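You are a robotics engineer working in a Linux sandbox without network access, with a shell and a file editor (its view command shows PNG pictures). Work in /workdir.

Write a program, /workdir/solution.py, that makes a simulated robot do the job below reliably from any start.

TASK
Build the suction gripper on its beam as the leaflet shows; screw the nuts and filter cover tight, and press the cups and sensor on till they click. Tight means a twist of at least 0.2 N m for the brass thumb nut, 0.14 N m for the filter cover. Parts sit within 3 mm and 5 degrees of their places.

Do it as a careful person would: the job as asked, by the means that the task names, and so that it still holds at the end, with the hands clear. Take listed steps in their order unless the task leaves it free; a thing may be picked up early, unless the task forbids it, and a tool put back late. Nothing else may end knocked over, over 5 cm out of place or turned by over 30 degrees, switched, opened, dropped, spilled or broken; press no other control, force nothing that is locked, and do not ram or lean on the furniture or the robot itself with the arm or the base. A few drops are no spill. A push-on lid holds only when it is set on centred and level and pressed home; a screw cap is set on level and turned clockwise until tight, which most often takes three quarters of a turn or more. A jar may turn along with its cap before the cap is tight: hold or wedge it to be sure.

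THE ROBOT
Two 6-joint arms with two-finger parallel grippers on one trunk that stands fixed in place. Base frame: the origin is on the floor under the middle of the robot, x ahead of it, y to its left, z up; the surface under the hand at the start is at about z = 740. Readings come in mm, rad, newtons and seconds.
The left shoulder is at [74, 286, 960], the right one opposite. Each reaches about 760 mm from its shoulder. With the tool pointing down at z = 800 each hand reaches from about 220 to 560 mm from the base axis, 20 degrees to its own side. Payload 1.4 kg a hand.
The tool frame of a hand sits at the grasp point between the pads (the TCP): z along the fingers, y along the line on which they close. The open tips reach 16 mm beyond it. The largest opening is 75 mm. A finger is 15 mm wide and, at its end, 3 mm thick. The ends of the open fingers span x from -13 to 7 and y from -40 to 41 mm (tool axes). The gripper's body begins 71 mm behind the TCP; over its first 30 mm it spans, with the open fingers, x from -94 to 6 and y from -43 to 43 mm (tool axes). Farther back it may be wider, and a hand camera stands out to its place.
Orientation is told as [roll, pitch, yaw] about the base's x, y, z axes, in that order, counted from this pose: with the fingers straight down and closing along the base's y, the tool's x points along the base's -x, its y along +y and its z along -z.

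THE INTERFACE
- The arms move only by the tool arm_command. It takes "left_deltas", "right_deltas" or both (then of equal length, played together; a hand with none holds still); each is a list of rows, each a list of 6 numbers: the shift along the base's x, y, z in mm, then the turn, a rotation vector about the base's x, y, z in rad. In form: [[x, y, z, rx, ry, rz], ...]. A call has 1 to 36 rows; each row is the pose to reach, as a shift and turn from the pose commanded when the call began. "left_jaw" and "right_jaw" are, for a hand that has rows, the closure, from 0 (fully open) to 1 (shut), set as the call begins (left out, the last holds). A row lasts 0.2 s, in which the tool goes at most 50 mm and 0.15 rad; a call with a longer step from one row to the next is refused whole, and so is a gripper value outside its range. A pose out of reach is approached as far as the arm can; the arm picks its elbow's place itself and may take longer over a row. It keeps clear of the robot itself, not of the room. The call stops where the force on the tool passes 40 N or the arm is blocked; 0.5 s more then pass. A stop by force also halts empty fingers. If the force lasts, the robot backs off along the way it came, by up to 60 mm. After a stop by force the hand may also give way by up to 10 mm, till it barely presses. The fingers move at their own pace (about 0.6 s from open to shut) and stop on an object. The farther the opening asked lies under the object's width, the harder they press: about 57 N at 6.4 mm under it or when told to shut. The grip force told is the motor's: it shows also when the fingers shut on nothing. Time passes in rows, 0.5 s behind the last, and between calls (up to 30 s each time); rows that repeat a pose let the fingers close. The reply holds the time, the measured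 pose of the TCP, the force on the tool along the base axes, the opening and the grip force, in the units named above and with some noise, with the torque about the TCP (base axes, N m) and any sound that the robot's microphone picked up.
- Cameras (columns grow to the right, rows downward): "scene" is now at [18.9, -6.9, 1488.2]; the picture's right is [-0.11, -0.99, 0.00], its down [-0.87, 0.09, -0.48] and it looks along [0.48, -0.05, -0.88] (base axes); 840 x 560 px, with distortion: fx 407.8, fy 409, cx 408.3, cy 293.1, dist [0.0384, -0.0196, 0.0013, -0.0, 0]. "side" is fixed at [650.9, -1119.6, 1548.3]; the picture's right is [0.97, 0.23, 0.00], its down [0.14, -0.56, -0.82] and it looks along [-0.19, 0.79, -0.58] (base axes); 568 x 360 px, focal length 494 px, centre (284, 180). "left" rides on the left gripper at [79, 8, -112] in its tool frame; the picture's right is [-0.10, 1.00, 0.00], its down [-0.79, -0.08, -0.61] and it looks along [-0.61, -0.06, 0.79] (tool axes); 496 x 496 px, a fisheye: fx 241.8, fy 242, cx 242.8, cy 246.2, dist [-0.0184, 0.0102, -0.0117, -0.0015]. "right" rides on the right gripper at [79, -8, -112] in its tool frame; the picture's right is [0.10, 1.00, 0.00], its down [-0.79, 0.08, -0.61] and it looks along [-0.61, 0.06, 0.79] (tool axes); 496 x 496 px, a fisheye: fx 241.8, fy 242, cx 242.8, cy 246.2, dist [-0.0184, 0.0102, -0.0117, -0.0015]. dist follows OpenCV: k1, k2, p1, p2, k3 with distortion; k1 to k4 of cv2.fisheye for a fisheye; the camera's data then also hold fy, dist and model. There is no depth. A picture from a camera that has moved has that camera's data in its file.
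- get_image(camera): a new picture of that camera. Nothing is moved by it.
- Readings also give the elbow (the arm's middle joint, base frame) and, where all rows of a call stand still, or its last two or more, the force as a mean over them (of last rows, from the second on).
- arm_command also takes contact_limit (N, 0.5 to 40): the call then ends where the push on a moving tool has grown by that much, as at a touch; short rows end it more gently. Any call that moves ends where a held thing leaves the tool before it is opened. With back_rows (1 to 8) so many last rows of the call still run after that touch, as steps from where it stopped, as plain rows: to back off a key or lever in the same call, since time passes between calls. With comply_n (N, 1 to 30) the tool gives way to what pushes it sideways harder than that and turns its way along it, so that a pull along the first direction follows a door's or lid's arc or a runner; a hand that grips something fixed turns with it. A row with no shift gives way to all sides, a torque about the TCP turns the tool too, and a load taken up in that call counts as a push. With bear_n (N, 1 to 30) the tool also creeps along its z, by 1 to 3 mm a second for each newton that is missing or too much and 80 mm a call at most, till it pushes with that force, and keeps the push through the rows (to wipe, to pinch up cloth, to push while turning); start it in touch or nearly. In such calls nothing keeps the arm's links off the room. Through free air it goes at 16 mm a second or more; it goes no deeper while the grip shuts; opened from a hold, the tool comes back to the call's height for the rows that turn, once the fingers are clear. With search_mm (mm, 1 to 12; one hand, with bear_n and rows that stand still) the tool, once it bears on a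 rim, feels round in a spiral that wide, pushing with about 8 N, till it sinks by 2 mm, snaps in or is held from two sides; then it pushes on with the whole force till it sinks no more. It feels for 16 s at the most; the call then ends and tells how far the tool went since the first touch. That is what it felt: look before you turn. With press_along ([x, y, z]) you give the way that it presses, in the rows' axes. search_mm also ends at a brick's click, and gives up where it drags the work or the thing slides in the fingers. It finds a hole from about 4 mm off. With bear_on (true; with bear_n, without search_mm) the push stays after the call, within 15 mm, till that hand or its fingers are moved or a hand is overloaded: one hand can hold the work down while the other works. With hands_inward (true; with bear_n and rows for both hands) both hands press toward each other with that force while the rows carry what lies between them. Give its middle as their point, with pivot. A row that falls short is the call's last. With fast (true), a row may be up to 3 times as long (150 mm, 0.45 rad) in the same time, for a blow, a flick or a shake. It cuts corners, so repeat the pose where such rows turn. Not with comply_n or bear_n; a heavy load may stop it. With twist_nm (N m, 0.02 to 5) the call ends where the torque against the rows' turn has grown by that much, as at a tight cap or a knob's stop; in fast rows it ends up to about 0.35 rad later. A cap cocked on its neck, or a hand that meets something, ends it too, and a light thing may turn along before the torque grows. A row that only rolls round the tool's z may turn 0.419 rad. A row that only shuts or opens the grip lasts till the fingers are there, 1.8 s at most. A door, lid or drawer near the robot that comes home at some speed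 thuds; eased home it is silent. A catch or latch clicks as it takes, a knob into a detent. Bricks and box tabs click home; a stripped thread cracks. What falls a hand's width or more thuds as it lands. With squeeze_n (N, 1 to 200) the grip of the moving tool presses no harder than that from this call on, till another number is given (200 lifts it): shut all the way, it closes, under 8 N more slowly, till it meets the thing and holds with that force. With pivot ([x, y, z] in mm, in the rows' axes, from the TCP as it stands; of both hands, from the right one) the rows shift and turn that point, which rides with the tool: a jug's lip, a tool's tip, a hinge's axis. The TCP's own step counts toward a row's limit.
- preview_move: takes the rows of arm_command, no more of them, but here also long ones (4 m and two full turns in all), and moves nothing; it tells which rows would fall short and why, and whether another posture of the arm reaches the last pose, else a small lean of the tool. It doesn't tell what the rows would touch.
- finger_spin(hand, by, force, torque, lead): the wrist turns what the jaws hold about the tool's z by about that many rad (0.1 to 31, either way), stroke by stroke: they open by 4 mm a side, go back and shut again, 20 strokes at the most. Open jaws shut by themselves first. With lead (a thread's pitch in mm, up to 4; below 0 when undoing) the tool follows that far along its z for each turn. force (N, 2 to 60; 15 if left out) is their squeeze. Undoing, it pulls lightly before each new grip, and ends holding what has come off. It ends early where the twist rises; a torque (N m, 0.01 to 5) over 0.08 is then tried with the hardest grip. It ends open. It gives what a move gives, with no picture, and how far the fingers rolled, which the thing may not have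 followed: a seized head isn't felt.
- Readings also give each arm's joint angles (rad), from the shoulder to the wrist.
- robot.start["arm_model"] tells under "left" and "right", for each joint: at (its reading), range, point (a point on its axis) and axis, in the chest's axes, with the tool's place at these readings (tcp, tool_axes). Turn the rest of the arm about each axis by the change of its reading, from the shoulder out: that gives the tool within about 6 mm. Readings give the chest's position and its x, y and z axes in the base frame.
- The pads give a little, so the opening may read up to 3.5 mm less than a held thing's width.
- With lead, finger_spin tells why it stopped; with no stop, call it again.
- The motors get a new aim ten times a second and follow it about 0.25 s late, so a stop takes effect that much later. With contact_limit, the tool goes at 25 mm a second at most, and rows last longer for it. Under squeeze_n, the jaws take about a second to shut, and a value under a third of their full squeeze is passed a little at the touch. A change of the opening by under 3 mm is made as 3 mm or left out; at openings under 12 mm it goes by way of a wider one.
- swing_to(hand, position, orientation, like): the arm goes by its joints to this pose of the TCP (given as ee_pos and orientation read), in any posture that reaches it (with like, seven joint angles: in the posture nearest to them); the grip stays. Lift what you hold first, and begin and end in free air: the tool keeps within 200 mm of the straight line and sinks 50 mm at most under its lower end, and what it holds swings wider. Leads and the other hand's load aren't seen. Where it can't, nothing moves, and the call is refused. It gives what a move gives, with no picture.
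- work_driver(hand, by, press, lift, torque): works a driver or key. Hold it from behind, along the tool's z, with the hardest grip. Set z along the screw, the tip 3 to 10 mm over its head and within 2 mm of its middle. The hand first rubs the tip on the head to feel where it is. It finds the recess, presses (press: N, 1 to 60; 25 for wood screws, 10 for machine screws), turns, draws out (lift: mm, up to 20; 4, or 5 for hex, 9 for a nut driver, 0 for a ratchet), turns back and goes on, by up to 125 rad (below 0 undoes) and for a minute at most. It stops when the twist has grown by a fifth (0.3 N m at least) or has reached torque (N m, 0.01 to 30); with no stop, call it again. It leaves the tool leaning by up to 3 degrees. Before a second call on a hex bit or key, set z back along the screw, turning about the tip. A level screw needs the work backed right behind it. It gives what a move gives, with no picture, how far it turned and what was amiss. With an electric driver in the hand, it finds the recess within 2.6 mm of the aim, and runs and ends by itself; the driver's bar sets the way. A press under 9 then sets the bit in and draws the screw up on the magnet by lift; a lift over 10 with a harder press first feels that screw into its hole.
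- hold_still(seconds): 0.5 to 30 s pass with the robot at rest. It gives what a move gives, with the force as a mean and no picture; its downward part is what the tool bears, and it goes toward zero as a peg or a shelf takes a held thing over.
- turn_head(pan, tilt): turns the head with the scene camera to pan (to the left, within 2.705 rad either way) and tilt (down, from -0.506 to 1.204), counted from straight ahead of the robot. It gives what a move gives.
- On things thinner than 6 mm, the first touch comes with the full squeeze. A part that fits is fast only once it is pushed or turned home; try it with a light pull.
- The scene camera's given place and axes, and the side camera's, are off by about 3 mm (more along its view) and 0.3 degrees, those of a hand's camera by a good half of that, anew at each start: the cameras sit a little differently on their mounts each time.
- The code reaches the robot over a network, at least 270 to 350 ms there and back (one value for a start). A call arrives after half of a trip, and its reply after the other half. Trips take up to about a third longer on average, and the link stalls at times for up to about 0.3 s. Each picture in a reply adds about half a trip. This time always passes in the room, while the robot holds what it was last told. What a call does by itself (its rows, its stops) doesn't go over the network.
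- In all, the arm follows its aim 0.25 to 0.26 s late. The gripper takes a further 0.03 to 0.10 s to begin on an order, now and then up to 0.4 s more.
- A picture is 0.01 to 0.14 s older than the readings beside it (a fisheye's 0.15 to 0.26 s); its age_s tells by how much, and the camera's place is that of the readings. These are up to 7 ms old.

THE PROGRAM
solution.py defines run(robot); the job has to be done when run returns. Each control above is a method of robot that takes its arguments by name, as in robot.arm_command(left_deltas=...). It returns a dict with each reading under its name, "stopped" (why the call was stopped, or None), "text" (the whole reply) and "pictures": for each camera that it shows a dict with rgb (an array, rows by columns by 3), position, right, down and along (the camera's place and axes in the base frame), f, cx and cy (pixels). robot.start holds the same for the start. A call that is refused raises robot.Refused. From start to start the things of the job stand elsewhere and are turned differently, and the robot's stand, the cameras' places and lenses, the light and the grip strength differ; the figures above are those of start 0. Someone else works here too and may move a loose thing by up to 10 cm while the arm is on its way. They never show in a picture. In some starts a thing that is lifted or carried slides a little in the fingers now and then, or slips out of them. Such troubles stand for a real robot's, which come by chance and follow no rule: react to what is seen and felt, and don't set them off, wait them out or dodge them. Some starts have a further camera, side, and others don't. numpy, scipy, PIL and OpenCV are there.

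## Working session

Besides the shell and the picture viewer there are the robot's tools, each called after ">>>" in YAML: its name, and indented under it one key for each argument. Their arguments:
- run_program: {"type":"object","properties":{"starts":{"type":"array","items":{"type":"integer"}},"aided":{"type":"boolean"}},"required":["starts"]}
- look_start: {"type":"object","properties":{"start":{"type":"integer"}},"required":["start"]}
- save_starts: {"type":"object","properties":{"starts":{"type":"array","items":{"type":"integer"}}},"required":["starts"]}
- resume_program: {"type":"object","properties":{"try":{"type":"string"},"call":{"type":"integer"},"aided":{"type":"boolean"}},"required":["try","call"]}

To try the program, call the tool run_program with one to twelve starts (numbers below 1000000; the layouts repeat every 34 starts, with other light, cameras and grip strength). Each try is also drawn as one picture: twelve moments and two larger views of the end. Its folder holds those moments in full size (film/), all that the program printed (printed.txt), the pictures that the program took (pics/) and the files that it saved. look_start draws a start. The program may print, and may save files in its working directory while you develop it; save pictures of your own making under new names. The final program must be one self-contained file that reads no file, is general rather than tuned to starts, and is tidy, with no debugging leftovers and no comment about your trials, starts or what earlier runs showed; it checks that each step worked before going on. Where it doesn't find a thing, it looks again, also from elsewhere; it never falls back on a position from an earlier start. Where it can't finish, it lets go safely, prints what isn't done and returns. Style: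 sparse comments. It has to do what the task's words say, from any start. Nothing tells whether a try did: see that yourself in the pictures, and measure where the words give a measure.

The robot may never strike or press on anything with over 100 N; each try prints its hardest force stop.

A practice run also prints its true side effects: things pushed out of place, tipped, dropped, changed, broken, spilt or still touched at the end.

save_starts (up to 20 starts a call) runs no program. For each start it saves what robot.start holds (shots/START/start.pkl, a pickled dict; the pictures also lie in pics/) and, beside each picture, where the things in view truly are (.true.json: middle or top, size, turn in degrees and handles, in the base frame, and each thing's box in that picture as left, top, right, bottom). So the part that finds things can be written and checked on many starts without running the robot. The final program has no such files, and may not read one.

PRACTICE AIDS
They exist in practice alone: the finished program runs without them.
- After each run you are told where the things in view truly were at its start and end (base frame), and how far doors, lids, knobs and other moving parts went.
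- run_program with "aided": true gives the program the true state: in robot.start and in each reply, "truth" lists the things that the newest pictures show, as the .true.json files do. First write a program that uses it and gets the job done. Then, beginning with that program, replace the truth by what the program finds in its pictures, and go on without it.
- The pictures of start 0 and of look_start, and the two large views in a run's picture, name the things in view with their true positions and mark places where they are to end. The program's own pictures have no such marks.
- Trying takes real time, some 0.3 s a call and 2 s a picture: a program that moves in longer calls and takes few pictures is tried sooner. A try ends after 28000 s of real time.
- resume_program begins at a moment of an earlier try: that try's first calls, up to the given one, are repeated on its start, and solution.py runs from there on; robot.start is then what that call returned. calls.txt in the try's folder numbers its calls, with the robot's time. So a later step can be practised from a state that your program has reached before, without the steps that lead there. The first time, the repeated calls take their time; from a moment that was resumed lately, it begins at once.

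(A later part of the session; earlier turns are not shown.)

```bash
cd /workdir; cat src/40_world.py
```

```text
# ---------------------------------------------------------------- the table

CELL = 2.5
GRID = np.stack(np.meshgrid(np.arange(100, 1020, CELL), np.arange(-620, 620, CELL), indexing="ij"), -1)
PLATFORM = 168, 865     # front edge and top of the platform that carries the arms
OTHER, WOOD, GREY, GOLD, RED, BLUE = range(6)
KINDS_BY_TINT = {BLUE: ["cross arm"], GOLD: ["nut", "sensor"], RED: ["cup"], GREY: ["cover", "filter"]}
TILTS = {"nut": (45, 90, 135), "cup": (80,), "filter": (90,), "cover": (90,)}


def cells(X):
    ij = np.clip(np.round((X[..., :2] - GRID[0, 0]) / CELL).astype(int), 0, np.array(GRID.shape[:2]) - 1)
    return ij[..., 0], ij[..., 1]


def disc(radius):
    n = int(radius / CELL + 0.5)
    return (np.hypot(*np.mgrid[-n:n + 1, -n:n + 1]) * CELL <= radius + 0.5).astype(np.uint8)


def tint_of(colour):
    r, g, b = np.moveaxis(colour, -1, 0)
    rules = [(r > 1.6 * g + 4, RED), (b > 1.5 * r + 6, BLUE), ((g > 1.6 * b + 4) & (r > g), GOLD),
             (b > 0.84 * r, GREY), (g > 70, WOOD)]
    return np.select(*zip(*rules), OTHER).astype(np.uint8)


class Level:
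    """What some views show at each cell of a level, apart from the bodies already known."""

    def __init__(self, views, height, area, known, top):
        self.views, self.area = views, area
        self.points = np.c_[GRID[area], np.full(area.sum(), TABLE + height)]
        self.tints, self.greens, self.weights = [], [], []
        for view in views:
            uv = np.zeros(GRID.shape)
            uv[area] = view.project(self.points)
            colour = sample(view.image, uv)[area]
            self.tints.append(tint_of(colour))
            self.greens.append(colour[:, 1].copy())
            D = self.points - view.eye
            far, ground = norm(D, axis=1), self.points - D * (height - 1) / D[:, 2:]
            self.weights.append(view.shows(self.points) * np.minimum(280 / far, 1.4)**3 * (far < 560) * top[cells(ground)])
        self.doubt = 0.02 + 0.12 * sum(self.weights)
        self.explain(known)

    def explain(self, bodies):
        for view, tints, greens, weights in zip(self.views, self.tints, self.greens, self.weights):
            k = np.flatnonzero(weights)
            D = self.points[k] - view.eye
            depth, colour, who = cast(bodies, view.eye, unit(D))
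            k, far, depth, colour = (a[who != -1] for a in (k, norm(D, axis=1), depth, colour))
            alike = (tints[k] != GREY) | ((greens[k] > 0.58 * colour[:, 1]) & (greens[k] < 1.25 * colour[:, 1]))
            weights[k[(depth < far) | ((tint_of(colour) == tints[k]) & alike)]] = 0

    def share(self, tint):
        votes = np.zeros(self.area.shape, np.float32)
        votes[self.area] = sum(w * (t == tint) for t, w in zip(self.tints, self.weights)) / (sum(self.weights) + self.doubt)
        return votes


def find_rectangle(votes, width, length, yaws, rim=8):
    """The rectangle that stands out best from its rim: how well, and its pose on the table."""
    n = int((np.hypot(width, length) / 2 + rim) / CELL) + 1
    spots, best = np.moveaxis(np.mgrid[-n:n + 1, -n:n + 1], 0, -1) * CELL, (-1, None)
    for yaw in yaws:
        out = (abs(spots @ rz(yaw)[:2, :2]) - [width / 2, length / 2]).max(-1)
        inner = np.clip(0.5 - out / CELL, 0, 1)
        ring = np.clip(0.5 - (out - rim) / CELL, 0, 1) - inner
        merit = cv2.filter2D(votes, -1, inner / inner.sum() - 0.7 * ring / ring.sum(), borderType=cv2.BORDER_CONSTANT)
        ij = np.unravel_index(merit.argmax(), merit.shape)
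        if merit[ij] > best[0]:
            best = merit[ij], pose(rz(yaw), (*GRID[ij], TABLE))
    return best


def draw(heights, body):
    """Raises a height map to the top of each of the body's solids."""
    for solid in body.shape.solids:
        X = apply(body.T, solid.hull)
        lo, hi = cells(X.min(0) - CELL), cells(X.max(0) + CELL)
        patch = heights[lo[0]:hi[0] + 1, lo[1]:hi[1] + 1]
        outline = cv2.convexHull(np.round((X[:, :2] - GRID[lo])[:, ::-1] / CELL * 16).astype(np.int32))
        inside = cv2.fillConvexPoly(np.zeros(patch.shape, np.uint8), outline, 1, shift=4) > 0
        patch[inside] = np.maximum(patch[inside], X[:, 2].max())


class World:
    def __init__(self, beam):
        self.beam, self.seats = beam, seats_on(beam)
        self.plates, self.leaflet, self.loose = [], [], []
        self.top, self.wall = np.ones(GRID.shape[:2], bool), np.inf

    @property
    def fitted(self):
        return [seat for seat in self.seats if seat.filled]

    @property
    def bars(self):
        return [seat for seat in self.fitted if seat.kind == "cross arm"]

    @property
    def marks(self):
        """The things whose places are known best."""
        return [self.beam] + [seat for seat in self.seats if seat.fast and seat.kind in ("cross arm", "nut")]

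    def bodies(self, *without):
        return [b for b in [self.beam] + self.plates + self.leaflet + self.loose + self.fitted if b not in without]

    def around(self, body, reach=150):
        return [b for b in self.bodies(body) if norm(b.centre - body.centre) < b.shape.radius + body.shape.radius + reach]

    def missing(self, kind):
        return max(NEEDED[kind] - sum(p.kind == kind for p in self.loose + self.fitted), 0)

    def ground(self):
        """Heights of the table, the robot's own platform and the leaflet."""
        heights = np.where(GRID[..., 0] < PLATFORM[0], PLATFORM[1], TABLE).astype(np.float32)
        heights[GRID[..., 0] < 108] = 1000
        for body in self.leaflet:
            foot = (GRID - body.p[:2]) @ rz(yaw_of(body.T))[:2, :2]
            under = (foot[..., 0] > -3) & (abs(foot[..., 1]) < body.shape.hull[:, 1].max() + 3)
            heights[under] += np.minimum((foot[under, 0] + 3) * np.tan(LEAFLET_SLOPE), 270)
        return heights

    def map_table(self, views):
        """Finds the table's top, the leaflet and the plates."""
        everywhere = np.ones(GRID.shape[:2], bool)
        level = Level(views, 1, everywhere, [self.beam], everywhere)
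        wood, grey = level.share(WOOD), level.share(GREY)
        _, labels, stats, _ = cv2.connectedComponentsWithStats(cv2.erode((wood > 0.5).astype(np.uint8), disc(4)))
        outline = cv2.findNonZero((labels == 1 + stats[1:, cv2.CC_STAT_AREA].argmax()).astype(np.uint8))
        self.top = cv2.dilate(cv2.fillConvexPoly(np.zeros(wood.shape, np.uint8), cv2.convexHull(outline), 1), disc(4)) > 0
        self.wall = GRID[self.top][:, 1].max()
        foot = np.minimum(np.roll(grey, -2, 0), np.roll(wood, 3, 0)) * (abs(GRID[..., 0] - self.beam.p[0] - 150) < 120)
        merit, T = find_rectangle(foot, 8, 420, rad(np.arange(-20, 20.1, 0.5)))
        note('leaflet',merit,T[:3,3])
        self.leaflet = [Body(LEAFLET, T @ pose(ry(-LEAFLET_SLOPE), (-4, 0, 0)))] if merit > 0.25 else []
        votes, self.plates = Level(views, PLATE_TOP, self.top, [self.beam] + self.leaflet, self.top).share(GREY), []
        for shape in PLATES:
            merit, T = find_rectangle(votes, *np.ptp(shape.hull, axis=0)[:2], rad(np.arange(0, 180, 3)))
            if merit > 0.5:
                plate = Body(shape, T)
                locate(self.best_views(views, plate.centre, 4), plate, self.bodies(), [2, 2, 0.01, 1e-4, 1e-4, 0.03], (4, 3, 2))
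                self.plates.append(plate)
                footprint = np.zeros_like(votes)
                draw(footprint, plate)
                votes[footprint > 0] = 0

    def best_views(self, views, point, count):
        """The nearest views with a free sight of the point, from different sides."""
        ring = point + corners((-12, 12), (-12, 12), (0, 8))
        known, ranked, chosen = self.bodies(), [], []
        for view in views:
            far = norm(ring - view.eye, axis=1)
            clear = view.shows(ring) & (cast(known, view.eye, unit(ring - view.eye))[0] > far - 10)
            if clear.mean() > 0.6:
                ranked.append((clear.mean()**2 / far.mean(), view))
        while ranked and len(chosen) < count:
            ranked.sort(key=lambda r: r[0])
            chosen.append(ranked.pop()[1])
            way = unit(chosen[-1].eye - point)
            ranked = [(w * min(1, 0.55 + 0.6 * norm(unit(v.eye - point) - way)), v) for w, v in ranked]
        return chosen

    def resting(self, kind, R, xy, floor=0):
        """A part turned by R with its middle over xy: on the table or a plate, or on a higher floor."""
        shape = SHAPES[kind]
        on_plate = any(p.shape.distance(apply(inv(p.T), [[*xy, TABLE + 4]]))[0] < 0 for p in self.plates)
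        z = TABLE + (floor or PLATE_TOP * on_plate) - (shape.hull @ R[2]).min()
        return Part(kind, pose(R, (*(xy - R[:2] @ shape.centre), z)))

    def guesses(self, kind, xy, yaw, usual, floor):
        """Ways in which a part may rest, each with the spread of its fit."""
        flat, turning, free = [5, 5, 0.01, 1e-4, 1e-4, 1e-4], [5, 5, 0.01, 1e-4, 1e-4, 0.2], [5, 5, 2, 0.15, 0.15, 0.25]
        ways = [rz(a) for a in np.arange(12) * np.pi / 6]
        if kind == "cross arm":
            turns = [(rz(yaw), turning)] if usual else [(rz(yaw) @ ry(rad(a)), free) for a in (90, -90, 110, -110)]
        elif kind == "sensor":
            faces = (ry(np.pi / 2), np.eye(3), rx(np.pi)) if usual else (rx(np.pi / 2),)
            turns = [(R @ face, turning) for face in faces for R in ways[:6 if abs(face[2, 2]) > 0.5 else 12]]
        elif usual:
            turns = [(np.eye(3), flat)] + [(rx(np.pi), flat)] * (kind in ("nut", "cup"))
        else:
            turns = [(R @ ry(rad(a)), free) for a in TILTS[kind] for R in ways] + [(rx(np.pi), flat)] * (kind == "cover")
        return [(self.resting(kind, R, xy, floor), spread) for R, spread in turns]

    def identify(self, views, kinds, xy, yaw, floor):
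        """The kind and pose that best explain the edges round a spot: score and part."""
        views = self.best_views(views, np.r_[xy, TABLE + floor + 12], 3)
        others = [b for b in self.bodies() if norm(b.centre[:2] - xy) < b.shape.radius + 150]
        best = (0.0, None)
        for usual in (True, False):
            for kind in kinds if best[0] < 0.7 else ():
                tried = [(locate(views[:1], part, others, spread, (6, 4, 3, 2)), part, spread)
                         for part, spread in self.guesses(kind, xy, yaw, usual, floor)]
                for _, part, spread in sorted(tried, key=lambda t: -t[0])[:6]:
                    locate(views[::-1], part, others, spread, (4, 3, 2))
                    score = locate(views, part, others, np.minimum(spread, [1, 1, 1, 0.05, 0.05, 0.05]), (3, 2))
                    score -= 0.1 * (not usual or part.T[2, 2] < -0.9) + 0.06 * max(abs(self.support_gap(part, others)) - 1.5, 0)
                    best = max(best, (score, part), key=lambda b: b[0])
        return best

    @staticmethod
    def support_gap(part, others):
        """How far a part floats over what is under and round it; below 0 where it overlaps."""
        X = apply(part.T, np.vstack([part.shape.hull, part.shape.centre]))
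        return min([X[:, 2].min() - TABLE] + [b.shape.distance(apply(inv(b.T), X)).min() for b in others])

    def search(self, views):
        """Adds the parts that the views show and that are not yet known, on the table and on the work."""
        taken, work = np.zeros((2, *self.top.shape), np.float32)
        for body in self.leaflet:
            draw(taken, body)
        draw(work, self.beam)
        top = cv2.erode(self.top.astype(np.uint8), disc(3)) > 0
        area = top & (cv2.dilate(taken, disc(6)) == 0) & (work == 0) & (GRID[..., 0] < 860)
        for body in self.bars:
            draw(work, body)
        found = self.search_level(Level(views, 12, area, self.bodies(), top), KINDS_BY_TINT)
        if self.missing("filter") or self.missing("cover"):
            found += self.search_level(Level(views, 22, area, self.bodies(), top), [GREY])
        for floor in (BEAM_TOP, BEAM_TOP - BAR_FOOT + BAR_TOP) if self.bars else ():
            area = cv2.dilate((abs(work - TABLE - floor) < 1).astype(np.uint8), disc(8)) > 0
            tints = [tint for tint in (GOLD, RED) if any(map(self.missing, KINDS_BY_TINT[tint]))]
            found += self.search_level(Level(views, floor + 9, area, self.bodies(), top), tints, floor) if tints else []
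        return found

    def search_level(self, level, tints, floor=0):
        taken, spot, found = np.zeros(GRID.shape[:2], np.float32), disc(7), []
        for part in self.loose:
            draw(taken, part)
        for tint in tints:
            kinds, untried = KINDS_BY_TINT[tint], (cv2.dilate(taken, disc(4)) == 0).astype(np.float32)
            for _ in range(NEEDED[kinds[0]] + 5):
                votes = level.share(tint) * untried
                dense = cv2.filter2D(votes, -1, spot / spot.sum())
                if dense.max() < (0.4 if tint == GREY else 0.5) or (tint == GREY and not any(map(self.missing, kinds))):
                    break
                if tint == BLUE:
                    merit, T = find_rectangle(votes, 22, 140, rad(np.arange(0, 180, 6)))
                    xy, yaw = T[:2, 3], yaw_of(T)
                    if merit < 0.3:
                        break
                else:
                    xy, yaw = GRID[np.unravel_index(dense.argmax(), dense.shape)], 0.0
                    for _ in range(4):
                        w = (votes > 0.6 * dense.max()) * (norm(GRID - xy, axis=-1) < 24) + 1e-12
                        xy = np.tensordot(w, GRID, 2) / w.sum()
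                score, part = self.identify(level.views, kinds, xy, yaw, floor)
                note('  blob', kinds, floor, xy, float(dense.max()), score, part and (part.kind, part.centre.round(1), round(np.degrees(tilt_of(part.T)))))
                untried[norm(GRID - xy, axis=-1) < 20] = 0
                if part and score + 0.4 * dense.max() > (0.62 if self.missing(part.kind) and not floor else 0.75):
                    part.score = score
                    self.loose.append(part)
                    found.append(part)
                    level.explain([part])
        return found

    def absent(self, view, part, fit):
        """Whether a view shows plainly that the part is not where it was."""
        if fit.count < 15 or fit.score > 0.4:
            return False
        points = apply(fit.D @ part.T, part.shape.centre + 0.6 * (part.shape.edges(UP)[0] - part.shape.centre))
        points = points[view.shows(points)]
        _, colour, who = cast([part.moved(fit.D)] + self.around(part), view.eye, unit(points - view.eye))
        if (who == 0).sum() < 20:
            return False
        seen = sample(view.image, view.project(points[who == 0])[None])[0]
        agree = np.mean(tint_of(seen) == tint_of(colour[who == 0]))
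        note('   absent?', part.kind, part.centre, fit.score, fit.count, agree)
        return agree < (0.7 if fit.score < 0.08 else 0.5)

    def recheck(self, view, point, without):
        """Forgets the parts near a point that have been moved, and returns them."""
        near = [p for p in self.loose if p is not without and norm(p.centre - point) < 130 + p.shape.radius]
        spread = [2.5, 2.5, 1.0, 1e-4, 1e-4, 0.03]
        gone = [p for p in near if self.absent(view, p, view.fit([p], self.around(p), spread, (5, 3, 2), p.centre))]
        self.loose = [p for p in self.loose if p not in gone]
        return gone
```

```bash
cd /workdir; sed -n 1,400p src/60_job.py
```

```text
# ---------------------------------------------------------------- the job

SQUEEZE = {"cross arm": 200, "nut": 30, "cup": 200, "filter": 15, "cover": 25, "sensor": 45}
CUP_HOLD = 20.5     # opening that holds a cup without closing its bore
# Height over the seat on top of the pin, the drop that tells it has entered, the push and the turns to feel with.
Feel = namedtuple("Feel", "rise drop force angles")
FEEL = {
    "cross arm": Feel(STUD_TOP - BEAM_TOP, 5.0, 3, (0.2, -0.2, 0.1, 0)),
    "nut": Feel(12.5, 3.0, 3, (0.2, -0.15, 0.2, 0)),
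    "cup": Feel(NIPPLE_TOP - NIPPLE_FOOT, 2.6, 0, ()),
    "filter": Feel(FILTER_PIN - FILTER_SEAT, 2.5, 3, (0.15, -0.15, 0)),
    "cover": Feel(FILTER_SEAT - COVER_SEAT, -1.5, 3, (0.2, -0.2, 0)),
    "sensor": Feel(SENSOR_PIN - BEAM_TOP, 3.0, 3, (0.07, -0.07, 0.04, 0)),
}
LOOSE_HEIGHT = {"cross arm": 2, "nut": 9, "cup": 6.5, "filter": 2.5, "cover": 9, "sensor": 4.5}   # when just set on
TIGHT = {"nut": 0.2, "cover": 0.14}


class Search:
    """Where a hole may lie from where it is seen, along and across the hand's heading; each miss narrows it."""

    STEP = 0.125
    OFFSETS = np.stack(np.meshgrid(np.arange(-5, 5.1, STEP), np.arange(-3, 3.1, STEP), indexing="ij"), -1)

    def __init__(self, middle, spread, reach):
        self.odds, self.reach = (1 + norm((self.OFFSETS - middle) / spread, axis=-1)**2 / 4)**-3, reach

    def aim(self):
        return self.OFFSETS[lowest_index(-gaussian_filter(self.odds, 0.7 * np.array(self.reach) / self.STEP))]

    def miss(self, offset):
        self.odds *= 1 - 0.8 * np.exp(-norm((self.OFFSETS - offset) / self.reach, axis=-1)**4)


class Job:
    def __init__(self, robot):
        self.robot, self.arms, self.world = robot, [Arm(robot, name) for name in SIDE], None
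        self.unparked, self.active = list(self.arms), None
        self.held = self.hold = self.hold_doubt = self.handle = None
        self.bias, self.sought, self.last_seen, self.attempt = {}, 0, None, None

    # ---- moving

    def park(self, arm):
        target = tool_pose(PARK * [1, -SIDE[arm.name], 1], 0, 0.1)
        if self.world is None:
            arm.glide(target)
        else:
            self.fly(arm, target)
        self.unparked.remove(arm)

    def travel(self, arm, target, opening=None):
        for other in [other for other in self.unparked if other is not arm]:
            self.park(other)
        self.unparked, self.active = [arm], arm
        self.fly(arm, target, opening)

    def approach(self, arm, point, heading, lean):
        """Notes what is being tried, so that another way is preferred if it fails."""
        self.attempt = arm, (point, heading, lean)

    def fly(self, arm, target, opening=None):
        """Lifts the hand, swings it over whatever lies between and lowers it to the target."""
        start, centre, relief = arm.tool, shoulder(arm.name), Relief(self.world)
        cloud = hand_cloud(arm.name, round(max(arm.opening, opening or 0)))
        if self.held:
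            cloud = np.vstack([cloud, apply(self.hold, self.held.shape.edges(UP)[0])])
        a, b = (bearing(T[:3, 3] - centre) for T in (start, target))
        A, B, step = turned(start, -a, centre), turned(target, -b, centre), gap(start, target)
        turn = yaw_of(B) - yaw_of(A)
        shares = np.linspace(0, 1, int(max(norm(step[:3]) / 25, norm(step[3:]) / 0.1, abs(turn) / 0.1)) + 2)
        path = np.array([self.reachable(arm, turned(blend(A, B, t, turn), a + t * (b - a), centre), cloud) for t in shares])
        need = maximum_filter1d(path[:, 2, 3] + 16 - relief.headroom(path, cloud), 5)
        need = np.minimum(np.maximum.accumulate(need), np.maximum.accumulate(need[::-1])[::-1])
        path = [self.reachable(arm, raised(T, max(z - T[2, 3], 0)), cloud) for T, z in zip(path, need)]
        if path[0][2, 3] > start[2, 3] + 8:
            arm.glide(raised(start, min(25, path[0][2, 3] - start[2, 3])), path[0], speed=110, free=False)
        if path[-1][2, 3] > target[2, 3] + 8:
            arm.glide(*path[1:], opening=opening)
            arm.glide(target, speed=110)
        else:
            arm.glide(*path[1:-1], target, opening=opening)

    def reachable(self, arm, T, cloud):
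        """The pose, moved off the wall and toward or from the shoulder as far as it has to be."""
        T = shifted(T, [0, min(self.world.wall - 12 - apply(T, cloud)[:, 1].max(), 0), 0])
        way = unit((T[:3, 3] - shoulder(arm.name)) * [1, 1, 0])
        shifts = np.arange(0, 150, 3).repeat(2) * np.tile([-1, 1], 50)
        poses = shifted(np.tile(T, (len(shifts), 1, 1)), np.outer(shifts, way))
        return poses[np.minimum(arm.slack(poses), 0.12).argmax()]

    def rise(self, arm, height, opening=None, ahead=0.0):
        cloud, start = hand_cloud(arm.name, round(arm.opening)), arm.tool
        arm.glide(shifted(start, [ahead, 0, height / 2]), self.reachable(arm, shifted(start, [ahead, 0, height]), cloud),
                  speed=60, opening=opening, free=False)
        if height > 15 and arm.tool[2, 3] < start[2, 3] + 0.35 * height:
            raise Trouble(f"the {arm.name} hand is held down")

    # ---- looking

    def follow(self):
        if self.held:
            self.held.T = self.active.tool @ self.hold

    def look(self, arm):
        view = arm.picture()
        view.balance(self.world.beam.p)
        self.follow()
        C0 = view.C
        marks = self.world.marks
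        view.score = arm.calibrate(view, marks, self.world.bodies(*marks) + [self.held] * bool(self.held))
        note('look', arm.name, view.score, deg(gap(C0, view.C)))
        self.follow()
        return view

    def find_beam(self):
        score, beam = find_beam(View(self.robot.start["pictures"]["scene"]))
        for pan in (0.0, -0.3, 0.3):
            if score > 0.45:
                break
            for arm in list(self.unparked):
                self.park(arm)
            self.robot.turn_head(pan=pan, tilt=1.0)
            score, beam = find_beam(View(self.robot.get_image(camera="scene")["pictures"]["scene"]))
        note('beam', score, beam and beam.p)
        if score < 0.35:
            raise Trouble("the beam was not found")
        return beam

    def survey(self, shift=0.0):
        """Pictures of the whole table from both hands."""
        views, beam = [], self.world.beam.p
        for arm in sorted(self.arms, key=lambda arm: arm not in self.unparked):
            side = -SIDE[arm.name]
            stations = [(-150, 170, 960, -0.2, 5), (-190, 310, 940, 0, -8), (-190, 80, 940, -0.3, -8), (-50, 170, 900, -0.9, 25),
                        (-40, 170, 900, 0.6, 25), (10, 310, 920, 0, 12), (0, 90, 910, -0.4, 15)]
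            for x, y, z, heading, lean in stations:
                poses = [tool_pose((beam[0] + x, beam[1] + side * y, z), side * (heading + shift), rad(more))
                         for more in range(lean, 50, 3)]
                self.travel(arm, next((T for T in poses if arm.slack(T) > 0.3), max(poses, key=arm.slack)), 75)
                view = self.look(arm)
                snap('survey', view, [self.world.beam])
                view = view if view.score else self.look(arm)
                if view.score:
                    views.append(view)
        if len(views) < 4:
            raise Trouble("the hands' cameras do not find the beam")
        return views

    def begin(self):
        beam = self.find_beam()
        for arm in self.arms:
            score, seat = arm.seat_camera(View(self.robot.start["pictures"][arm.name]))
            note('seat', arm.name, score)
            arm.seat = seat if score > 0.35 else arm.seat
        if self.arms[0] in self.unparked:
            self.park(self.arms[0])
        self.world = World(beam)
        views = self.survey()
        self.world.map_table(views)
        self.world.search(views)

    def inspect(self, point):
        """Close pictures of a place from three sides."""
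        relief, views = Relief(self.world), []
        point = np.r_[point[:2], TABLE + 125]
        tables = [(rate(arm, relief, point, HEADINGS, 75) + 0.5 * (arm is not self.active), arm) for arm in self.arms]
        costs, arm = min(tables, key=lambda table: table[0].min())
        while not np.isfinite(costs.min()) and point[0] > 200:
            point = point - [25, 0, 0]
            costs = rate(arm, relief, point, HEADINGS, 75)
        costs = costs + 2 * lean_cost(LEANS + rad(18))
        for _ in range(3):
            i, k = lowest_index(costs)
            if np.isfinite(costs[i, k]):
                self.travel(arm, grasp_pose(point, HEADINGS[i], LEANS[k]), 75)
                views.append(self.look(arm))
                snap('inspect', views[-1], self.world.loose + self.world.fitted, self.world.bodies())
            costs = costs + 10 * np.exp(-(wrap(HEADINGS - HEADINGS[i]) / rad(40))**2)[:, None]
        return views

    def find_missing(self, kind):
        """Looks for lost parts: where one was last seen, then all over the table."""
        def lost():
            return sum(map(self.world.missing, NEEDED))

        def lacking():
            return lost() > self.sought or not any(part.kind == kind for part in self.world.loose)

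        if lacking() and self.last_seen is not None:
            self.look_closer(self.inspect(self.last_seen))
        for shift in (0.3, -0.3):
            if lacking():
                self.world.search(self.survey(shift))
        for part in [part for part in self.world.loose if not part.inspected and (part.score < 0.35 or not part.upright)]:
            views, part.inspected = self.inspect(part.centre), True
            self.world.loose.remove(part)
            if not any(norm(found.centre - part.centre) < 30 for found in self.look_closer(views)):
                self.world.loose += [part] * bool(self.world.missing(part.kind))
        self.sought, self.last_seen = lost(), None

    def look_closer(self, views):
        found = self.world.search(views)
        for part in found:
            part.inspected = True
        return found

    def refit(self, arm, view, part):
        """Fits a loose part anew in a view, or gives it up as lost."""
        S = np.diag([part.doubt, part.doubt, 0.1] + [1e-4 if part.upright else 0.03] * 2
                    + [1e-4 if part.upright and part.kind in ROUND else 0.03 * part.doubt])**2
        S[:3, :3] += arm.doubt_at(view, part.centre)
        others = self.world.around(part)
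        fit = view.fit([part], others, S, (6, 4, 3, 2, 2), part.centre)
        S[:2, :2] += 25 * np.eye(2)
        for shift in [0 * UP] + [9 * rz(angle)[:, 0] for angle in HEADINGS[::8]]:
            if fit.score < (0.3 if shift.any() else 0.55):
                wide = view.fit([part], others, S, (14, 10, 6, 4, 3, 2, 2), part.centre, np.r_[shift, 0, 0, 0])
                fit = wide if wide.score > fit.score + 0.12 else fit
        note('  refit', part.kind, fit.score, int(fit.count), deg(fit.x), part.centre)
        snap('refit', view, [part.moved(fit.D)], others)
        if self.world.absent(view, part, fit) or (fit.score < 0.2 and fit.count > 40 and not part.inspected):
            self.lose(part)
        if fit.score > 0.25 and fit.count > 15:
            part.T, part.doubt = fit.D @ part.T, min(part.doubt, 0.8)
        if self.turn_over(view, part, fit):
            raise Moved(f"the {part.kind} lies the other way up")

    def turn_over(self, view, part, fit):
        """Takes a part to lie end for end if that suits the view far better. Returns whether it does."""
        if fit.score > 0.5 or part.kind in ("cross arm", "filter"):
            return False
        other = part.flipped
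        spread = [2, 2, 1.5] + [0.02 if part.upright else 0.1] * 3
        flip = view.fit([other], self.world.around(part), spread, (6, 4, 3, 2, 2), other.centre)
        note('  flipped?', flip.score, int(flip.count))
        if flip.score < max(fit.score + 0.2, 0.5) or flip.count < 40:
            return False
        part.T = flip.D @ other.T
        return True

    def lose(self, part):
        self.world.loose.remove(part)
        self.last_seen = part.centre
        raise Moved(f"the {part.kind} is not where it was")

    def sight(self, arm, seat=None):
        """Measures how the held part sits in the fingers, and where a cup's pin is. Returns the view."""
        view, part = self.look(arm), self.held
        others, R, across = self.world.around(part), np.kron(np.eye(2), arm.tool[:3, :3]), arm.tool[:3, 1]
        slips = np.array([np.r_[0.7 * UP, 0, 0, 0], np.r_[0.3 * across, 0, 0, 0], np.r_[0, 0, 0, 0.012 * across]])
        S = R @ self.hold_doubt @ R.T + slips.T @ slips + np.diag([0.08] * 3 + [0.003] * 3)**2
        # A cup's size in the picture tells its range poorly, and shows it too far when seen from the side.
        ray = np.r_[unit(part.centre - view.eye), 0, 0, 0] * (part.kind == "cup")
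        blur, too_far = 3.0**2 * np.outer(ray, ray), ray * np.interp(-ray[2], [0.36, 0.54, 0.7], [3.3, 2.2, 0.3])
        fit = view.fit([part], others, S + blur, (5, 3, 3, 2), part.centre)
        note('  held', part.kind, fit.score, int(fit.count), deg(fit.x), arm.opening, 'range', ray @ (fit.x - too_far), ray[2])
        if fit.score < (0.72 if part.kind == "cup" else 0.55):
            wide = S + np.diag([1.5] * 3 + [0.02] * 3)**2 + (slips.T * [20, 1, 200]) @ slips
            starts = [np.r_[0, 0, dz, turn * across] for dz in (0, -4, 4) for turn in (0, -0.15, 0.15)]
            slid = max((view.fit([part], others, wide + blur, (10, 7, 5, 3, 3, 2), part.centre, x) for x in starts),
                       key=lambda f: f.score)
            note('  slid?', slid.score, int(slid.count), deg(slid.x))
            if slid.score > max(fit.score + 0.12, 0.45):
                fit, S = slid, wide
        snap('held', view, [part.moved(fit.D)], others)
        if self.world.absent(view, part, fit):
            self.held, self.last_seen = None, part.centre if arm.slip is None else arm.slip
            raise Moved(f"the {part.kind} is not in the fingers")
        if fit.score > 0.25:
            W = np.linalg.inv(S + blur)
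            part.T = twist(S @ W @ (fit.x - too_far), part.centre) @ part.T
            S = S - S @ (W - W @ np.linalg.solve(fit.info + W, W)) @ S
        flipped = self.turn_over(view, part, fit)
        self.hold, self.hold_doubt, arm.slip = inv(arm.tool) @ part.T, R.T @ S @ R, None
        if flipped:
            raise Moved(f"the {part.kind} is held the other way up")
        if seat is not None and seat.kind == "cup":
            pin, ray = Body(PIN, pose(None, seat.home[:3, 3])), unit(seat.home[:3, 3] - view.eye)
            pin_fit = max((view.fit([pin], [part], [1.0] * 3 + [1e-4] * 3, (4, 3, 3), start=np.r_[side * across, 0, 0, 0])
                           for side in (0, -1.5, 1.5)), key=lambda f: f.score)
            note('  pin', pin_fit.score, int(pin_fit.count), pin_fit.x[:3] @ rz(yaw_of(arm.tool)))
            if pin_fit.score > 0.55 and pin_fit.count > 8:
                seat.T = shifted(seat.home, pin_fit.x[:3] - ray * (ray @ pin_fit.x[:3]))
        return view

    def touch(self, arm, error):
        """Corrects the hold from a touch that shows the held part to be so much higher than it was thought."""
        up = np.r_[arm.tool[2, :3], 0, 0, 0]
        gain = self.hold_doubt @ up / (up @ self.hold_doubt @ up + 0.5**2)
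        self.hold = twist(gain * error, apply(self.hold, self.held.shape.centre)) @ self.hold
        self.hold_doubt = self.hold_doubt - np.outer(gain, up @ self.hold_doubt)

    def measure(self, arm, seat):
        """Fits a part that was set on its seat. Returns its height over the seat, or None where it isn't there."""
        view, others = self.look(arm), self.world.around(seat)
        spread = [0.6, 0.6, 3, 0.04, 0.04, 1e-4 if seat.kind in ROUND else 0.03]
        if seat.kind == "cross arm":
            spread[3:5] = 0.02, 0.02
        starts = [np.r_[0, 0, dz, 0, 0, 0] for dz in (0, -3, 3)]
        fit = max((view.fit([seat], others, spread, (5, 3, 2, 2), start=x) for x in starts), key=lambda f: f.score)
        snap('measure', view, [seat.moved(fit.D)], others)
        note('  measure', seat.kind, fit.score, int(fit.count), deg(gap(seat.home, fit.D @ seat.T)))
        if self.world.absent(view, seat, fit) or (fit.score < 0.25 and fit.count > 40):
            return None
        seat.T = fit.D @ seat.T if fit.score > 0.25 else seat.T
        return seat.p[2] - seat.home[2, 3]

    # ---- handling

    def review(self, arm, part):
        """Looks at a part that the hand is about to touch, and at its neighbours."""
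        view = self.look(arm)
        self.refit(arm, view, part)
        for gone in self.world.recheck(view, part.centre, part):
            self.last_seen = gone.centre
            raise Moved("a part nearby has been moved")

    def drag(self, plan):
        """Slides a part over the table under the shut fingertips."""
        part, arm, local = plan.part, plan.arm, plan.point - plan.part.centre

        def above(height):
            return grasp_pose(part.centre + local + UP * height, plan.heading, plan.lean, NAIL, plan.roll)

        self.approach(arm, plan.point, plan.heading, plan.lean)
        arm.failures.append(self.attempt[1])
        self.travel(arm, self.reachable(arm, above(45), hand_cloud(arm.name, 40)), 40)
        for height in (18, 0):
            self.review(arm, part)
            arm.glide(above(height), speed=50, opening=None if height else 0)
        arm.settle(above(0), (1.5, 1.5, 2, 0.05), NAIL, 3)
        note('over', deg(gap(above(0), arm.tool)), true_of(part))
        arm.drag(apply(arm.tool, NAIL), plan.shift, 5)
        note('dragged', deg(gap(above(0), arm.tool)), arm.force)
        part.T = shifted(part.T, plan.shift)
        self.world.loose.remove(part)
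        self.last_seen = part.centre
        self.rise(arm, 40)

    def pick(self, move):
        part, arm, handle = move.part, move.hold.arm, move.hold.handle

        def grasp():
            point, headings = closings(part, handle)
            return grasp_pose(point, headings[abs(wrap(headings - move.heading)).argmin()], move.lean)

        def in_sight(height):
            eye = (raised(grasp(), height) @ arm.mount)[:3, 3]
            return np.mean(cast([part] + self.world.around(part), eye, unit(inner - eye))[2] == 0)

        inner = apply(part.T, part.shape.centre + 0.7 * (part.shape.hull - part.shape.centre))
        heights = [h for h in (45, 65, 85, 105) if h == 45 or arm.slack(raised(grasp(), h)) > 0.06]
        over = max(heights, key=lambda h: min(in_sight(h), 0.75))
        cloud = hand_cloud(arm.name, round(move.hold.opening))
        self.approach(arm, move.hold.point, move.heading, move.lean)
        self.travel(arm, self.reachable(arm, raised(grasp(), over), cloud), move.hold.opening)
        for height in (13, 0):
            before = part.centre
            self.review(arm, part)
            if norm(part.centre - before) > 4 and Relief(self.world, [part]).clearance(grasp()[None], cloud)[0] < 1.5:
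                raise Moved(f"no room for the fingers at the {part.kind}")
            lead = [raised(grasp(), min(over - 5, 40))] if norm(part.centre - before) > 3 and height else []
            arm.glide(*lead, raised(grasp(), height), speed=80 if height else 50)
        if arm.settle(grasp(), (1.0, 1.0, 0.8, 0.02), GRIP) > 5:
            raise Trouble(f"the hand does not get to the {part.kind}")
        note('at grasp', deg(gap(grasp(), arm.tool)))
        soft = part.kind == "cup"
        arm.grip(CUP_HOLD if soft else 0, 6, squeeze_n=SQUEEZE[part.kind])
        for _ in range(3):
            if soft and abs(arm.opening - CUP_HOLD + 0.2) > 0.45:
                arm.grip(CUP_HOLD + 7)
                arm.grip(CUP_HOLD, 5)
        note('closed', arm.opening, arm.reply[arm.name + '_grip_force'], true_of(part))
        if arm.reply[arm.name + "_grip_force"] > 25 if soft else not handle.width - 4.5 < arm.opening < handle.width + 3:
            arm.grip(move.hold.opening)
            part.doubt = 4.0
            raise Trouble(f"the fingers did not take the {part.kind}")
        self.world.loose.remove(part)
        self.held, self.handle, self.hold = part, handle, self.squared(part, handle, inv(arm.tool) @ part.T)
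        self.hold_doubt, arm.slip = np.diag([1.4, 0.8, 1.2, 0.02, 0.025, 0.02])**2, None

    @staticmethod
    def squared(part, handle, hold):
        """A part's pose in the tool's axes once the fingers have centred it and turned it square."""
        R, point = hold[:3, :3], apply(hold, handle.point)
        if handle.axis is None:
            R = expm(-np.arcsin(R[1, 2]) * unit(np.cross(R[:, 2], [0, 1, 0]))) @ R
            R = R @ rz(np.arctan2(-R[1, 0], R[1, 1])) if part.kind in ROUND else R
        else:
            across = R[:, handle.axis] * np.sign(R[1, handle.axis])
            R = expm(np.cross(across, [0, 1, 0])) @ R
        return pose(R, point * [1, 0, 1] - R @ handle.point)

    def release(self, arm, opening):
        arm.relax()
        self.follow()
        self.held = None
```

```bash
cd /workdir; sed -n 401,790p src/60_job.py
```

```text
        arm.grip(opening, 4)

    def put(self, move):
        arm, part = move.hold.arm, self.held

        def goal(height):
            T = grasp_pose(np.r_[move.spot, TABLE], move.end_heading, move.end_lean)
            lowest = min(apply(T @ self.hold, part.shape.hull)[:, 2].min(), apply(T, hand_cloud(arm.name, 30))[:, 2].min() - 1)
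            return raised(T, TABLE + height - lowest)

        self.approach(arm, move.spot, move.end_heading, move.end_lean)
        self.travel(arm, goal(20))
        self.sight(arm)
        arm.glide(goal(2.5), speed=50)
        arm.settle(goal(2), (3, 3, 1, 0.05), GRIP, 3)
        arm.send(arm.dip_commands(apply(arm.tool, GRIP), 3))
        note('put', apply(arm.tool @ self.hold, part.shape.hull)[:, 2].min(), arm.force)
        self.release(arm, move.hold.opening)
        R = part.T[:3, :3]
        if part.kind in ROUND and abs(R[2, 2]) < 0.7:
            R = rz(bearing(R[:, 2])) @ ry(rad(84 if part.kind == "cup" else 90))
        else:
            k = abs(R[2]).argmax()
            axis = np.cross(R[:, k] * np.sign(R[2, k]), UP)
            R = expm(unit(axis) * np.arcsin(norm(axis))) @ R
        swing = 0.6 * (R - part.T[:3, :3]) @ part.shape.centre
        part = self.world.resting(part.kind, R, (part.centre + swing)[:2])
        part.doubt = 3.0
        self.world.loose.append(part)
        self.rise(arm, 40)
        self.refit(arm, self.look(arm), part)
        part.doubt, part.inspected = 2.5, not part.upright

    def goal(self, move, height, offset=(0, 0)):
        """The tool's pose that has the held part over its seat, offset along and across the heading."""
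        seat, grip = move.seat, inv(self.hold)
        if seat.kind in ROUND:
            S = pose(rz(move.end_heading - yaw_of(grip)), seat.p)
        else:
            S = min((seat.T @ pose(rz(turn)) for turn in (0, np.pi)), key=lambda S: abs(wrap(yaw_of(S @ grip) - move.end_heading)))
        return shifted(S @ grip, rz(move.end_heading) @ [*offset, height])

    @property
    def foot(self):
        return apply(self.active.tool, self.hold[:3, 3])

    def standing(self, move):
        """The held part's foot from its seat: along the heading, across it and up."""
        return (self.foot - move.seat.p) @ rz(move.end_heading)

    def tap(self, move, offset):
        """Lowers a cup on its pin by the shoulder alone. Returns where it came down, or None if it went on."""
        arm, top = move.hold.arm, FEEL["cup"].rise - 0.4
        slant = arm.slant(self.foot)
        for _ in range(4):
            hover = self.goal(move, top + 4, offset + 4 * slant)
            if abs(heading_and_lean(hover)[1] - move.end_lean) > rad(11):
                raise Moved("the cup has turned in the fingers")
            arm.settle(hover, (0.45, 0.18, 2.0, 0.035), self.hold[:3, 3], 4, slant)
            self.sight(arm, move.seat)
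            *over, height = self.standing(move)
            tried = over - slant * (height - top)
            if (abs(tried - offset) < (0.65, 0.27)).all():
                break
        note('hover', offset, tried, self.standing(move), np.degrees(self.held.T[:3, 2] @ rz(move.end_heading))[:2], true_of(self.held))
        for depth, limit in ((height - top + 5.5, 4.3), (5.0, 5.6)):
            arm.send(arm.dip_commands(self.foot, depth))
            self.sight(arm, move.seat)
            stand, ray = self.standing(move), (self.foot - (arm.tool @ arm.mount)[:3, 3]) @ rz(move.end_heading)
            level = stand[2] - stand[0] * ray[2] / ray[0]      # errors of range cancel in this
            note('TAP', offset, tried, stand, level, np.degrees(self.held.T[:3, 2] @ rz(move.end_heading))[:2], true_of(self.held))
            if level < limit and norm(stand[:2]) < 3:
                return None
            if level > 6.8 and stand[2] < top + 1.2:
                break
        if abs(stand[2] - top) < 2.5 and (level > 6.5 or abs(stand[0]) > 2):
            self.touch(arm, top - stand[2])
            tried = tried + (self.standing(move) - stand)[:2]
            note('touched', tried)
        self.lift_off(move)
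        return tried

    def lift_off(self, move):
        arm = move.hold.arm
        for _ in range(3):
            short = FEEL[move.seat.kind].rise + 3 - self.standing(move)[2]
            if short > 1:
                arm.send(arm.dip_commands(self.foot, -short))
        arm.relax()

    def twirl(self, move, offset):
        """Works the held part onto its pin. Returns where it came down, or None if it went on."""
        arm, kind, feel = move.hold.arm, move.seat.kind, FEEL[move.seat.kind]

        def sunk(height):
            self.sight(arm)
            stand, tilt = self.standing(move), tilt_of(self.held.T)
            note('twirl', kind, stand, np.degrees(tilt), arm.force @ rz(move.end_heading), arm.opening, true_of(self.held))
            return stand[2] < height and norm(stand[:2]) < 3.2 and tilt < 0.12

        if abs(heading_and_lean(self.goal(move, 0))[1] - move.end_lean) > rad(14):
            raise Moved(f"the {kind} has turned in the fingers")
        arm.glide(self.goal(move, feel.rise + 3.2, offset), speed=40)
        for again in (True, False):
            arm.settle(self.goal(move, feel.rise + 1.8, offset), (0.4, 0.35, 0.8, 0.02), self.hold[:3, 3], 5)
            if again:
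                self.sight(arm)
        note('hover', offset, self.standing(move), np.degrees(self.held.T[:3, 2] @ rz(move.end_heading))[:2], true_of(self.held))
        arm.twirl(self.goal(move, feel.rise, offset), self.foot, 2.3, feel.force, feel.angles)
        note('read', self.standing(move))
        entered = sunk(feel.rise - feel.drop)
        if entered and kind in ("cross arm", "filter", "sensor"):
            for height, force in ((9, 4), (0, 4), (0, 7), (0, 12))[kind != "cross arm":]:
                if force < 10 or self.standing(move)[2] > LOOSE_HEIGHT[kind]:
                    arm.push(self.goal(move, height), self.foot, force)
                note('push', self.standing(move), arm.force @ rz(move.end_heading))
            entered = sunk(LOOSE_HEIGHT[kind] + 1)
        if entered:
            return None
        self.rise(arm, max(feel.rise + 4 - self.standing(move)[2], 4))
        return offset - [0.4, 0]

    def insert(self, move):
        """Feels the held part onto its pin and lets it go there."""
        arm, seat, kind = move.hold.arm, move.seat, move.seat.kind
        seat.T, snaps, clear = seat.home, arm.snaps, 29 if kind == "cover" else FEEL[kind].rise
        self.approach(arm, seat.p, move.end_heading, move.end_lean)
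        self.travel(arm, self.goal(move, clear + 14))
        self.check_base(self.sight(arm, seat), seat)
        if kind in ("cover", "cup"):
            arm.glide(self.goal(move, clear + 4.5, (0.8, 0)), speed=40)
            self.sight(arm, seat)
        if kind == "cover":
            arm.settle(self.goal(move, clear + 3), (0.8, 0.8, 1.5, 0.02), self.hold[:3, 3])
        bias = self.bias.setdefault((arm.name, kind), np.array([1.3 * (kind != "cup"), 0]))
        search = Search(bias, (0.9, 0.35), (1.0, 0.45)) if kind == "cup" else Search(bias, (1.6, 0.8), (1.4, 1.4))
        for _ in range(14 if kind == "cup" else 10):
            offset = search.aim()
            missed = self.tap(move, offset) if kind == "cup" else self.twirl(move, offset)
            if missed is None:
                break
            search.miss(missed)
        else:
            raise Trouble(f"the {kind} does not find its pin")
        bias += 0.3 * (offset - bias)
        clicked = kind == "sensor" and (arm.snaps > snaps or arm.snap_down(self.foot))
        self.release(arm, self.handle.width + 12)
        seat.T, seat.filled = raised(seat.home, {"nut": 6, "cover": 6, "cup": 1.5, "sensor": 1.5 * (not clicked)}.get(kind, 0)), True
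        self.rise(arm, 32)
        height = self.measure(arm, seat)
        if height is None or height > LOOSE_HEIGHT[kind] or tilt_of(seat.T) > (0.06 if kind == "cross arm" else 0.2):
            self.examine(seat)
        if clicked or kind in ("cross arm", "filter"):
            seat.T, seat.fast = seat.home, True

    def check_base(self, view, seat):
        """Makes sure that what a nut or the cover is to hold down is still there."""
        for base in self.world.fitted if seat.kind in TIGHT else ():
            if norm(base.p[:2] - seat.p[:2]) < 5:
                fit = view.fit([base], self.world.around(base) + [self.held], [1, 1, 1, 0.01, 0.01, 0.03], (4, 3, 2))
                note('  base', base.kind, fit.score, int(fit.count), deg(fit.x))
                if fit.score < 0.2 and fit.count > 40:
                    base.fast = False
                    self.examine(base)
                    base.T, base.fast = base.home, True
                    raise Moved(f"the {base.kind} was in doubt")

    def examine(self, seat):
        """Looks at a doubtful part from all sides, and counts it loose or lost unless it sits on its seat."""
        views, others, tried = self.inspect(seat.p), self.world.around(seat), []
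        for height in (0, 4, 8, FEEL[seat.kind].rise):
            part = Part(seat.kind, raised(seat.home, height))
            spread = [1.0, 1.0, 2.0, 0.05, 0.05, 1e-4 if seat.kind in ROUND else 0.04]
            locate(views, part, others, spread, (5, 3, 2))
            tried.append((locate(views, part, others, spread, (3, 2)), part))
        score, part = max(tried, key=lambda t: t[0])
        off = gap(seat.home, part.T)
        note('examine', seat.kind, score, deg(off))
        if score > 0.35 and off[2] < LOOSE_HEIGHT[seat.kind] and norm(off[:2]) < 2.5 and tilt_of(part.T) < 0.22 and seat.tries < 4:
            seat.T = part.T
            return
        seat.filled, seat.tries, seat.T, self.last_seen = False, 0, seat.home, seat.p
        if score > 0.35:
            part.inspected = True
            self.world.loose.append(part)
        else:
            self.look_closer(views)
        raise Trouble(f"the {seat.kind} does not sit on its seat")

    def screw(self, seat):
        handle = HANDLES[seat.kind][0]
        opening, home = handle.width + 13, seat.home[:3, 3]
        arm, lean, first, last = Planner(self.world, self.arms).sweep(seat, opening)
        sweep, middle, feed = first - last, (first + last) / 2, (1.0 if seat.kind == "nut" else 1.6) / (2 * np.pi)
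        note('screw', seat.kind, arm.name, np.degrees([lean, first, last]))

        def at(heading):
            return grasp_pose(home + UP * (height + handle.point[2]), heading, lean)

        def turn(to, opening, wait, force=0.0, **options):
            heading = middle + wrap(yaw_of(arm.tool) - middle)
            reply = arm.stroke(at(heading), home, to - heading, opening, wait, force, **options)
            return reply["stopped"], wrap(yaw_of(arm.tool) - middle) + middle - heading

        def measured():
            arm.grip(opening, 3)
            found = self.measure(arm, seat)
            if found is None:
                self.rise(arm, 35)
                self.examine(seat)
            return np.clip(seat.p[2] - home[2], 0, 9)

        height, budget = np.clip(seat.p[2] - home[2], 0, 9), 12 * 2 * np.pi
        self.approach(arm, home, middle, lean)
        self.travel(arm, raised(at(first), 35), opening)
        height = measured()
        arm.glide(at(first), speed=50)
        arm.settle(at(first), point=GRIP)
        unseen = 0.0
        while budget > 0:
            stopped, angle = turn(last, 0, 5, 3 * (height > 4.5), squeeze_n=20, twist_nm=0.15)
            note('stroke', np.degrees(angle), (apply(arm.tool, GRIP) - home) @ rz(middle), arm.force, arm.twist_about(home), arm.opening, height)
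            budget, unseen, height = budget - sweep, unseen - angle, max(height + feed * angle, 0)
            if stopped or unseen > (2.5 if height > 4.5 else 7):
                arm.relax()
                height, unseen = measured(), 0.0
            if stopped and height > 2.5:
                turn(middle, opening, 1)
                turn(first, 0, 5, squeeze_n=20)
            elif stopped:
                turn(min(middle + rad(25), first), opening, 1)
                arm.settle(at(yaw_of(arm.tool)), (0.7, 0.7, 1, 0.03), GRIP)
                seat.fast = self.tighten(arm, home, 1.5 * TIGHT[seat.kind] + 0.13 + 0.15 * np.sin(abs(lean)))
                arm.relax()
                if seat.fast:
                    break
            turn(first, opening, 3)
        arm.grip(opening, 3)
        self.rise(arm, 32)
        height = self.measure(arm, seat)
        seat.fast = seat.fast and height is not None and height < 2.5
        if not seat.fast:
            self.examine(seat)
            raise Trouble(f"the {seat.kind} is not tight")
        seat.T = seat.home

    @staticmethod
    def tighten(arm, centre, torque):
        """Turns in small steps with the hardest grip. Returns whether the torque was reached."""
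        arm.grip(0, 6, squeeze_n=200)
        start, twists = arm.tool, [0]
        for angle in rad(np.arange(4, 49, 4)):
            reply = arm.send(arm.commands_for([turned(start, -angle, centre)])[0] * 4)
            twists.append(arm.twist_about(centre))
            note('  tighten', np.degrees([angle, yaw_of(arm.tool) - yaw_of(start)]), twists[-1], arm.force, arm.opening)
            if reply["stopped"] or np.mean(twists[-2:]) > torque or twists[-1] > torque + 0.1:
                return not reply["stopped"]
        return False

    def press(self, seat):
        """Presses a part home with the shut fingers."""
        top = seat.shape.hull[:, 2].max()
        arm, heading, lean = Planner(self.world, self.arms).stance(seat.home[:3, 3] + UP * top, seat)
        note('press', seat.kind, arm.name, np.degrees([heading, lean]))
        ahead, seat.tries = (1, -1, 3, 0)[seat.tries % 4], seat.tries + 1

        def above(height):
            point = np.r_[seat.home[:2, 3], seat.p[2] + top + height] + rz(heading)[:, 0] * ahead
            return grasp_pose(point, heading, lean, TIP)

        self.approach(arm, seat.p, heading, lean)
        self.travel(arm, above(18))
        arm.grip(0, 4, squeeze_n=10)
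        self.look(arm)
        arm.glide(above(3), speed=40)
        arm.settle(above(2), (0.8, 0.6, 1, 0.03), TIP)
        note('above', (apply(arm.tool, TIP) - seat.home[:3, 3]) @ rz(heading), seat.p[2] - seat.home[2, 3])
        arm.send(arm.dip_commands(apply(arm.tool, TIP), 6))
        note('touch', (apply(arm.tool, TIP) - seat.home[:3, 3]) @ rz(heading))
        seat.fast = arm.snap_down(apply(arm.tool, TIP))
        self.rise(arm, 20)
        arm.grip(50, 3)
        seat.T = seat.home
        height = self.measure(arm, seat)
        note('pressed', seat.fast, height, true_of(seat))
        if not seat.fast or height is None:
            seat.fast = False
            self.examine(seat)
            raise Trouble(f"the {seat.kind} did not click")
        seat.T = seat.home

    # ---- the whole

    def step(self, kind):
        """Does the next thing toward fitting all parts of a kind."""
        for part in [part for part in self.world.loose if part.centre[2] > TABLE + BEAM_TOP]:
            move = Planner(self.world, self.arms).clearing(part)
            if move.part is not None:
                return self.carry_out(move)
        for seat in self.world.fitted:
            if not seat.fast and seat.kind in TIGHT:
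                return self.screw(seat)
            if not seat.fast and seat.kind in ("cup", "sensor"):
                return self.press(seat)
        self.find_missing(kind)
        parts = [part for part in self.world.loose if part.kind == kind]
        if not parts:
            raise Trouble(f"no {kind} was found")
        move = Planner(self.world, self.arms).next_move(kind)
        if move.part is None:
            self.lose(parts[0])
        return self.carry_out(move)

    def carry_out(self, move):
        note('=====', describe(move))
        if isinstance(move, Drag):
            return self.drag(move)
        self.pick(move)
        return self.put(move) if move.seat is None else self.insert(move)

    def recover(self):
        """Lifts the hand clear and sets down what it still holds."""
        arm = self.active
        arm.unsettle(0.08)
        arm.relax()
        height, ahead = np.clip(900 - arm.tool[2, 3], 2, 30), 20 * (arm.tool[0, 3] < PLATFORM[0] + 60)
        try:
            self.rise(arm, height, ahead=ahead)
        except Trouble:
            self.last_seen, self.held = arm.tool[:3, 3], None
            arm.grip(min(arm.opening + 12, 75))
            self.rise(arm, height, ahead=ahead)
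        if self.held:
            self.sight(arm)
            move = Planner(self.world, self.arms).unloading(arm, self.held, self.handle)
            if move.part is None:
                raise Trouble(f"no place for the {self.held.kind}")
            note('===== unload', describe(move))
            self.put(move)

    def build(self):
        self.begin()
        steps, setbacks, shaken = Counter(), Counter(), False
        while shaken or not all(seat.fast for seat in self.world.seats):
            kind = next((seat.kind for seat in self.world.seats if not seat.fast), "sensor")
            steps[kind], self.attempt = steps[kind] + 1, None
            checkpoint(self, shaken)
            if steps[kind] > 50 + 12 * NEEDED[kind] or setbacks[kind] > 12 + 2 * NEEDED[kind]:
                raise Trouble(f"the {kind} takes too many tries")
            try:
                if shaken:
                    self.recover()
                else:
                    self.step(kind)
                shaken = False
            except (Trouble, self.robot.Refused) as trouble:
                note('TROUBLE', repr(trouble))
                setbacks[kind], shaken = setbacks[kind] + 1, True
                if self.attempt and not isinstance(trouble, Moved):
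                    self.attempt[0].failures.append(self.attempt[1])

    def withdraw(self):
        """Lets go of anything held, low over the table, and takes the hands away."""
        for _ in range(3):
            try:
                if self.held:
                    self.recover()
                for arm in list(self.unparked):
                    self.park(arm)
                return
            except (Trouble, self.robot.Refused):
                continue


def run(robot):
    robot = tap(robot)
    job = Job(robot)
    job = restored(job)
    try:
        job.build()
    except (Trouble, robot.Refused) as trouble:
        print("Stopped:", trouble)
    job.withdraw()
    left = [seat.kind for seat in job.world.seats if not seat.fast] if job.world else list(NEEDED)
    print("Not done: " + ", ".join(left) if left else "The suction gripper is built.")
```

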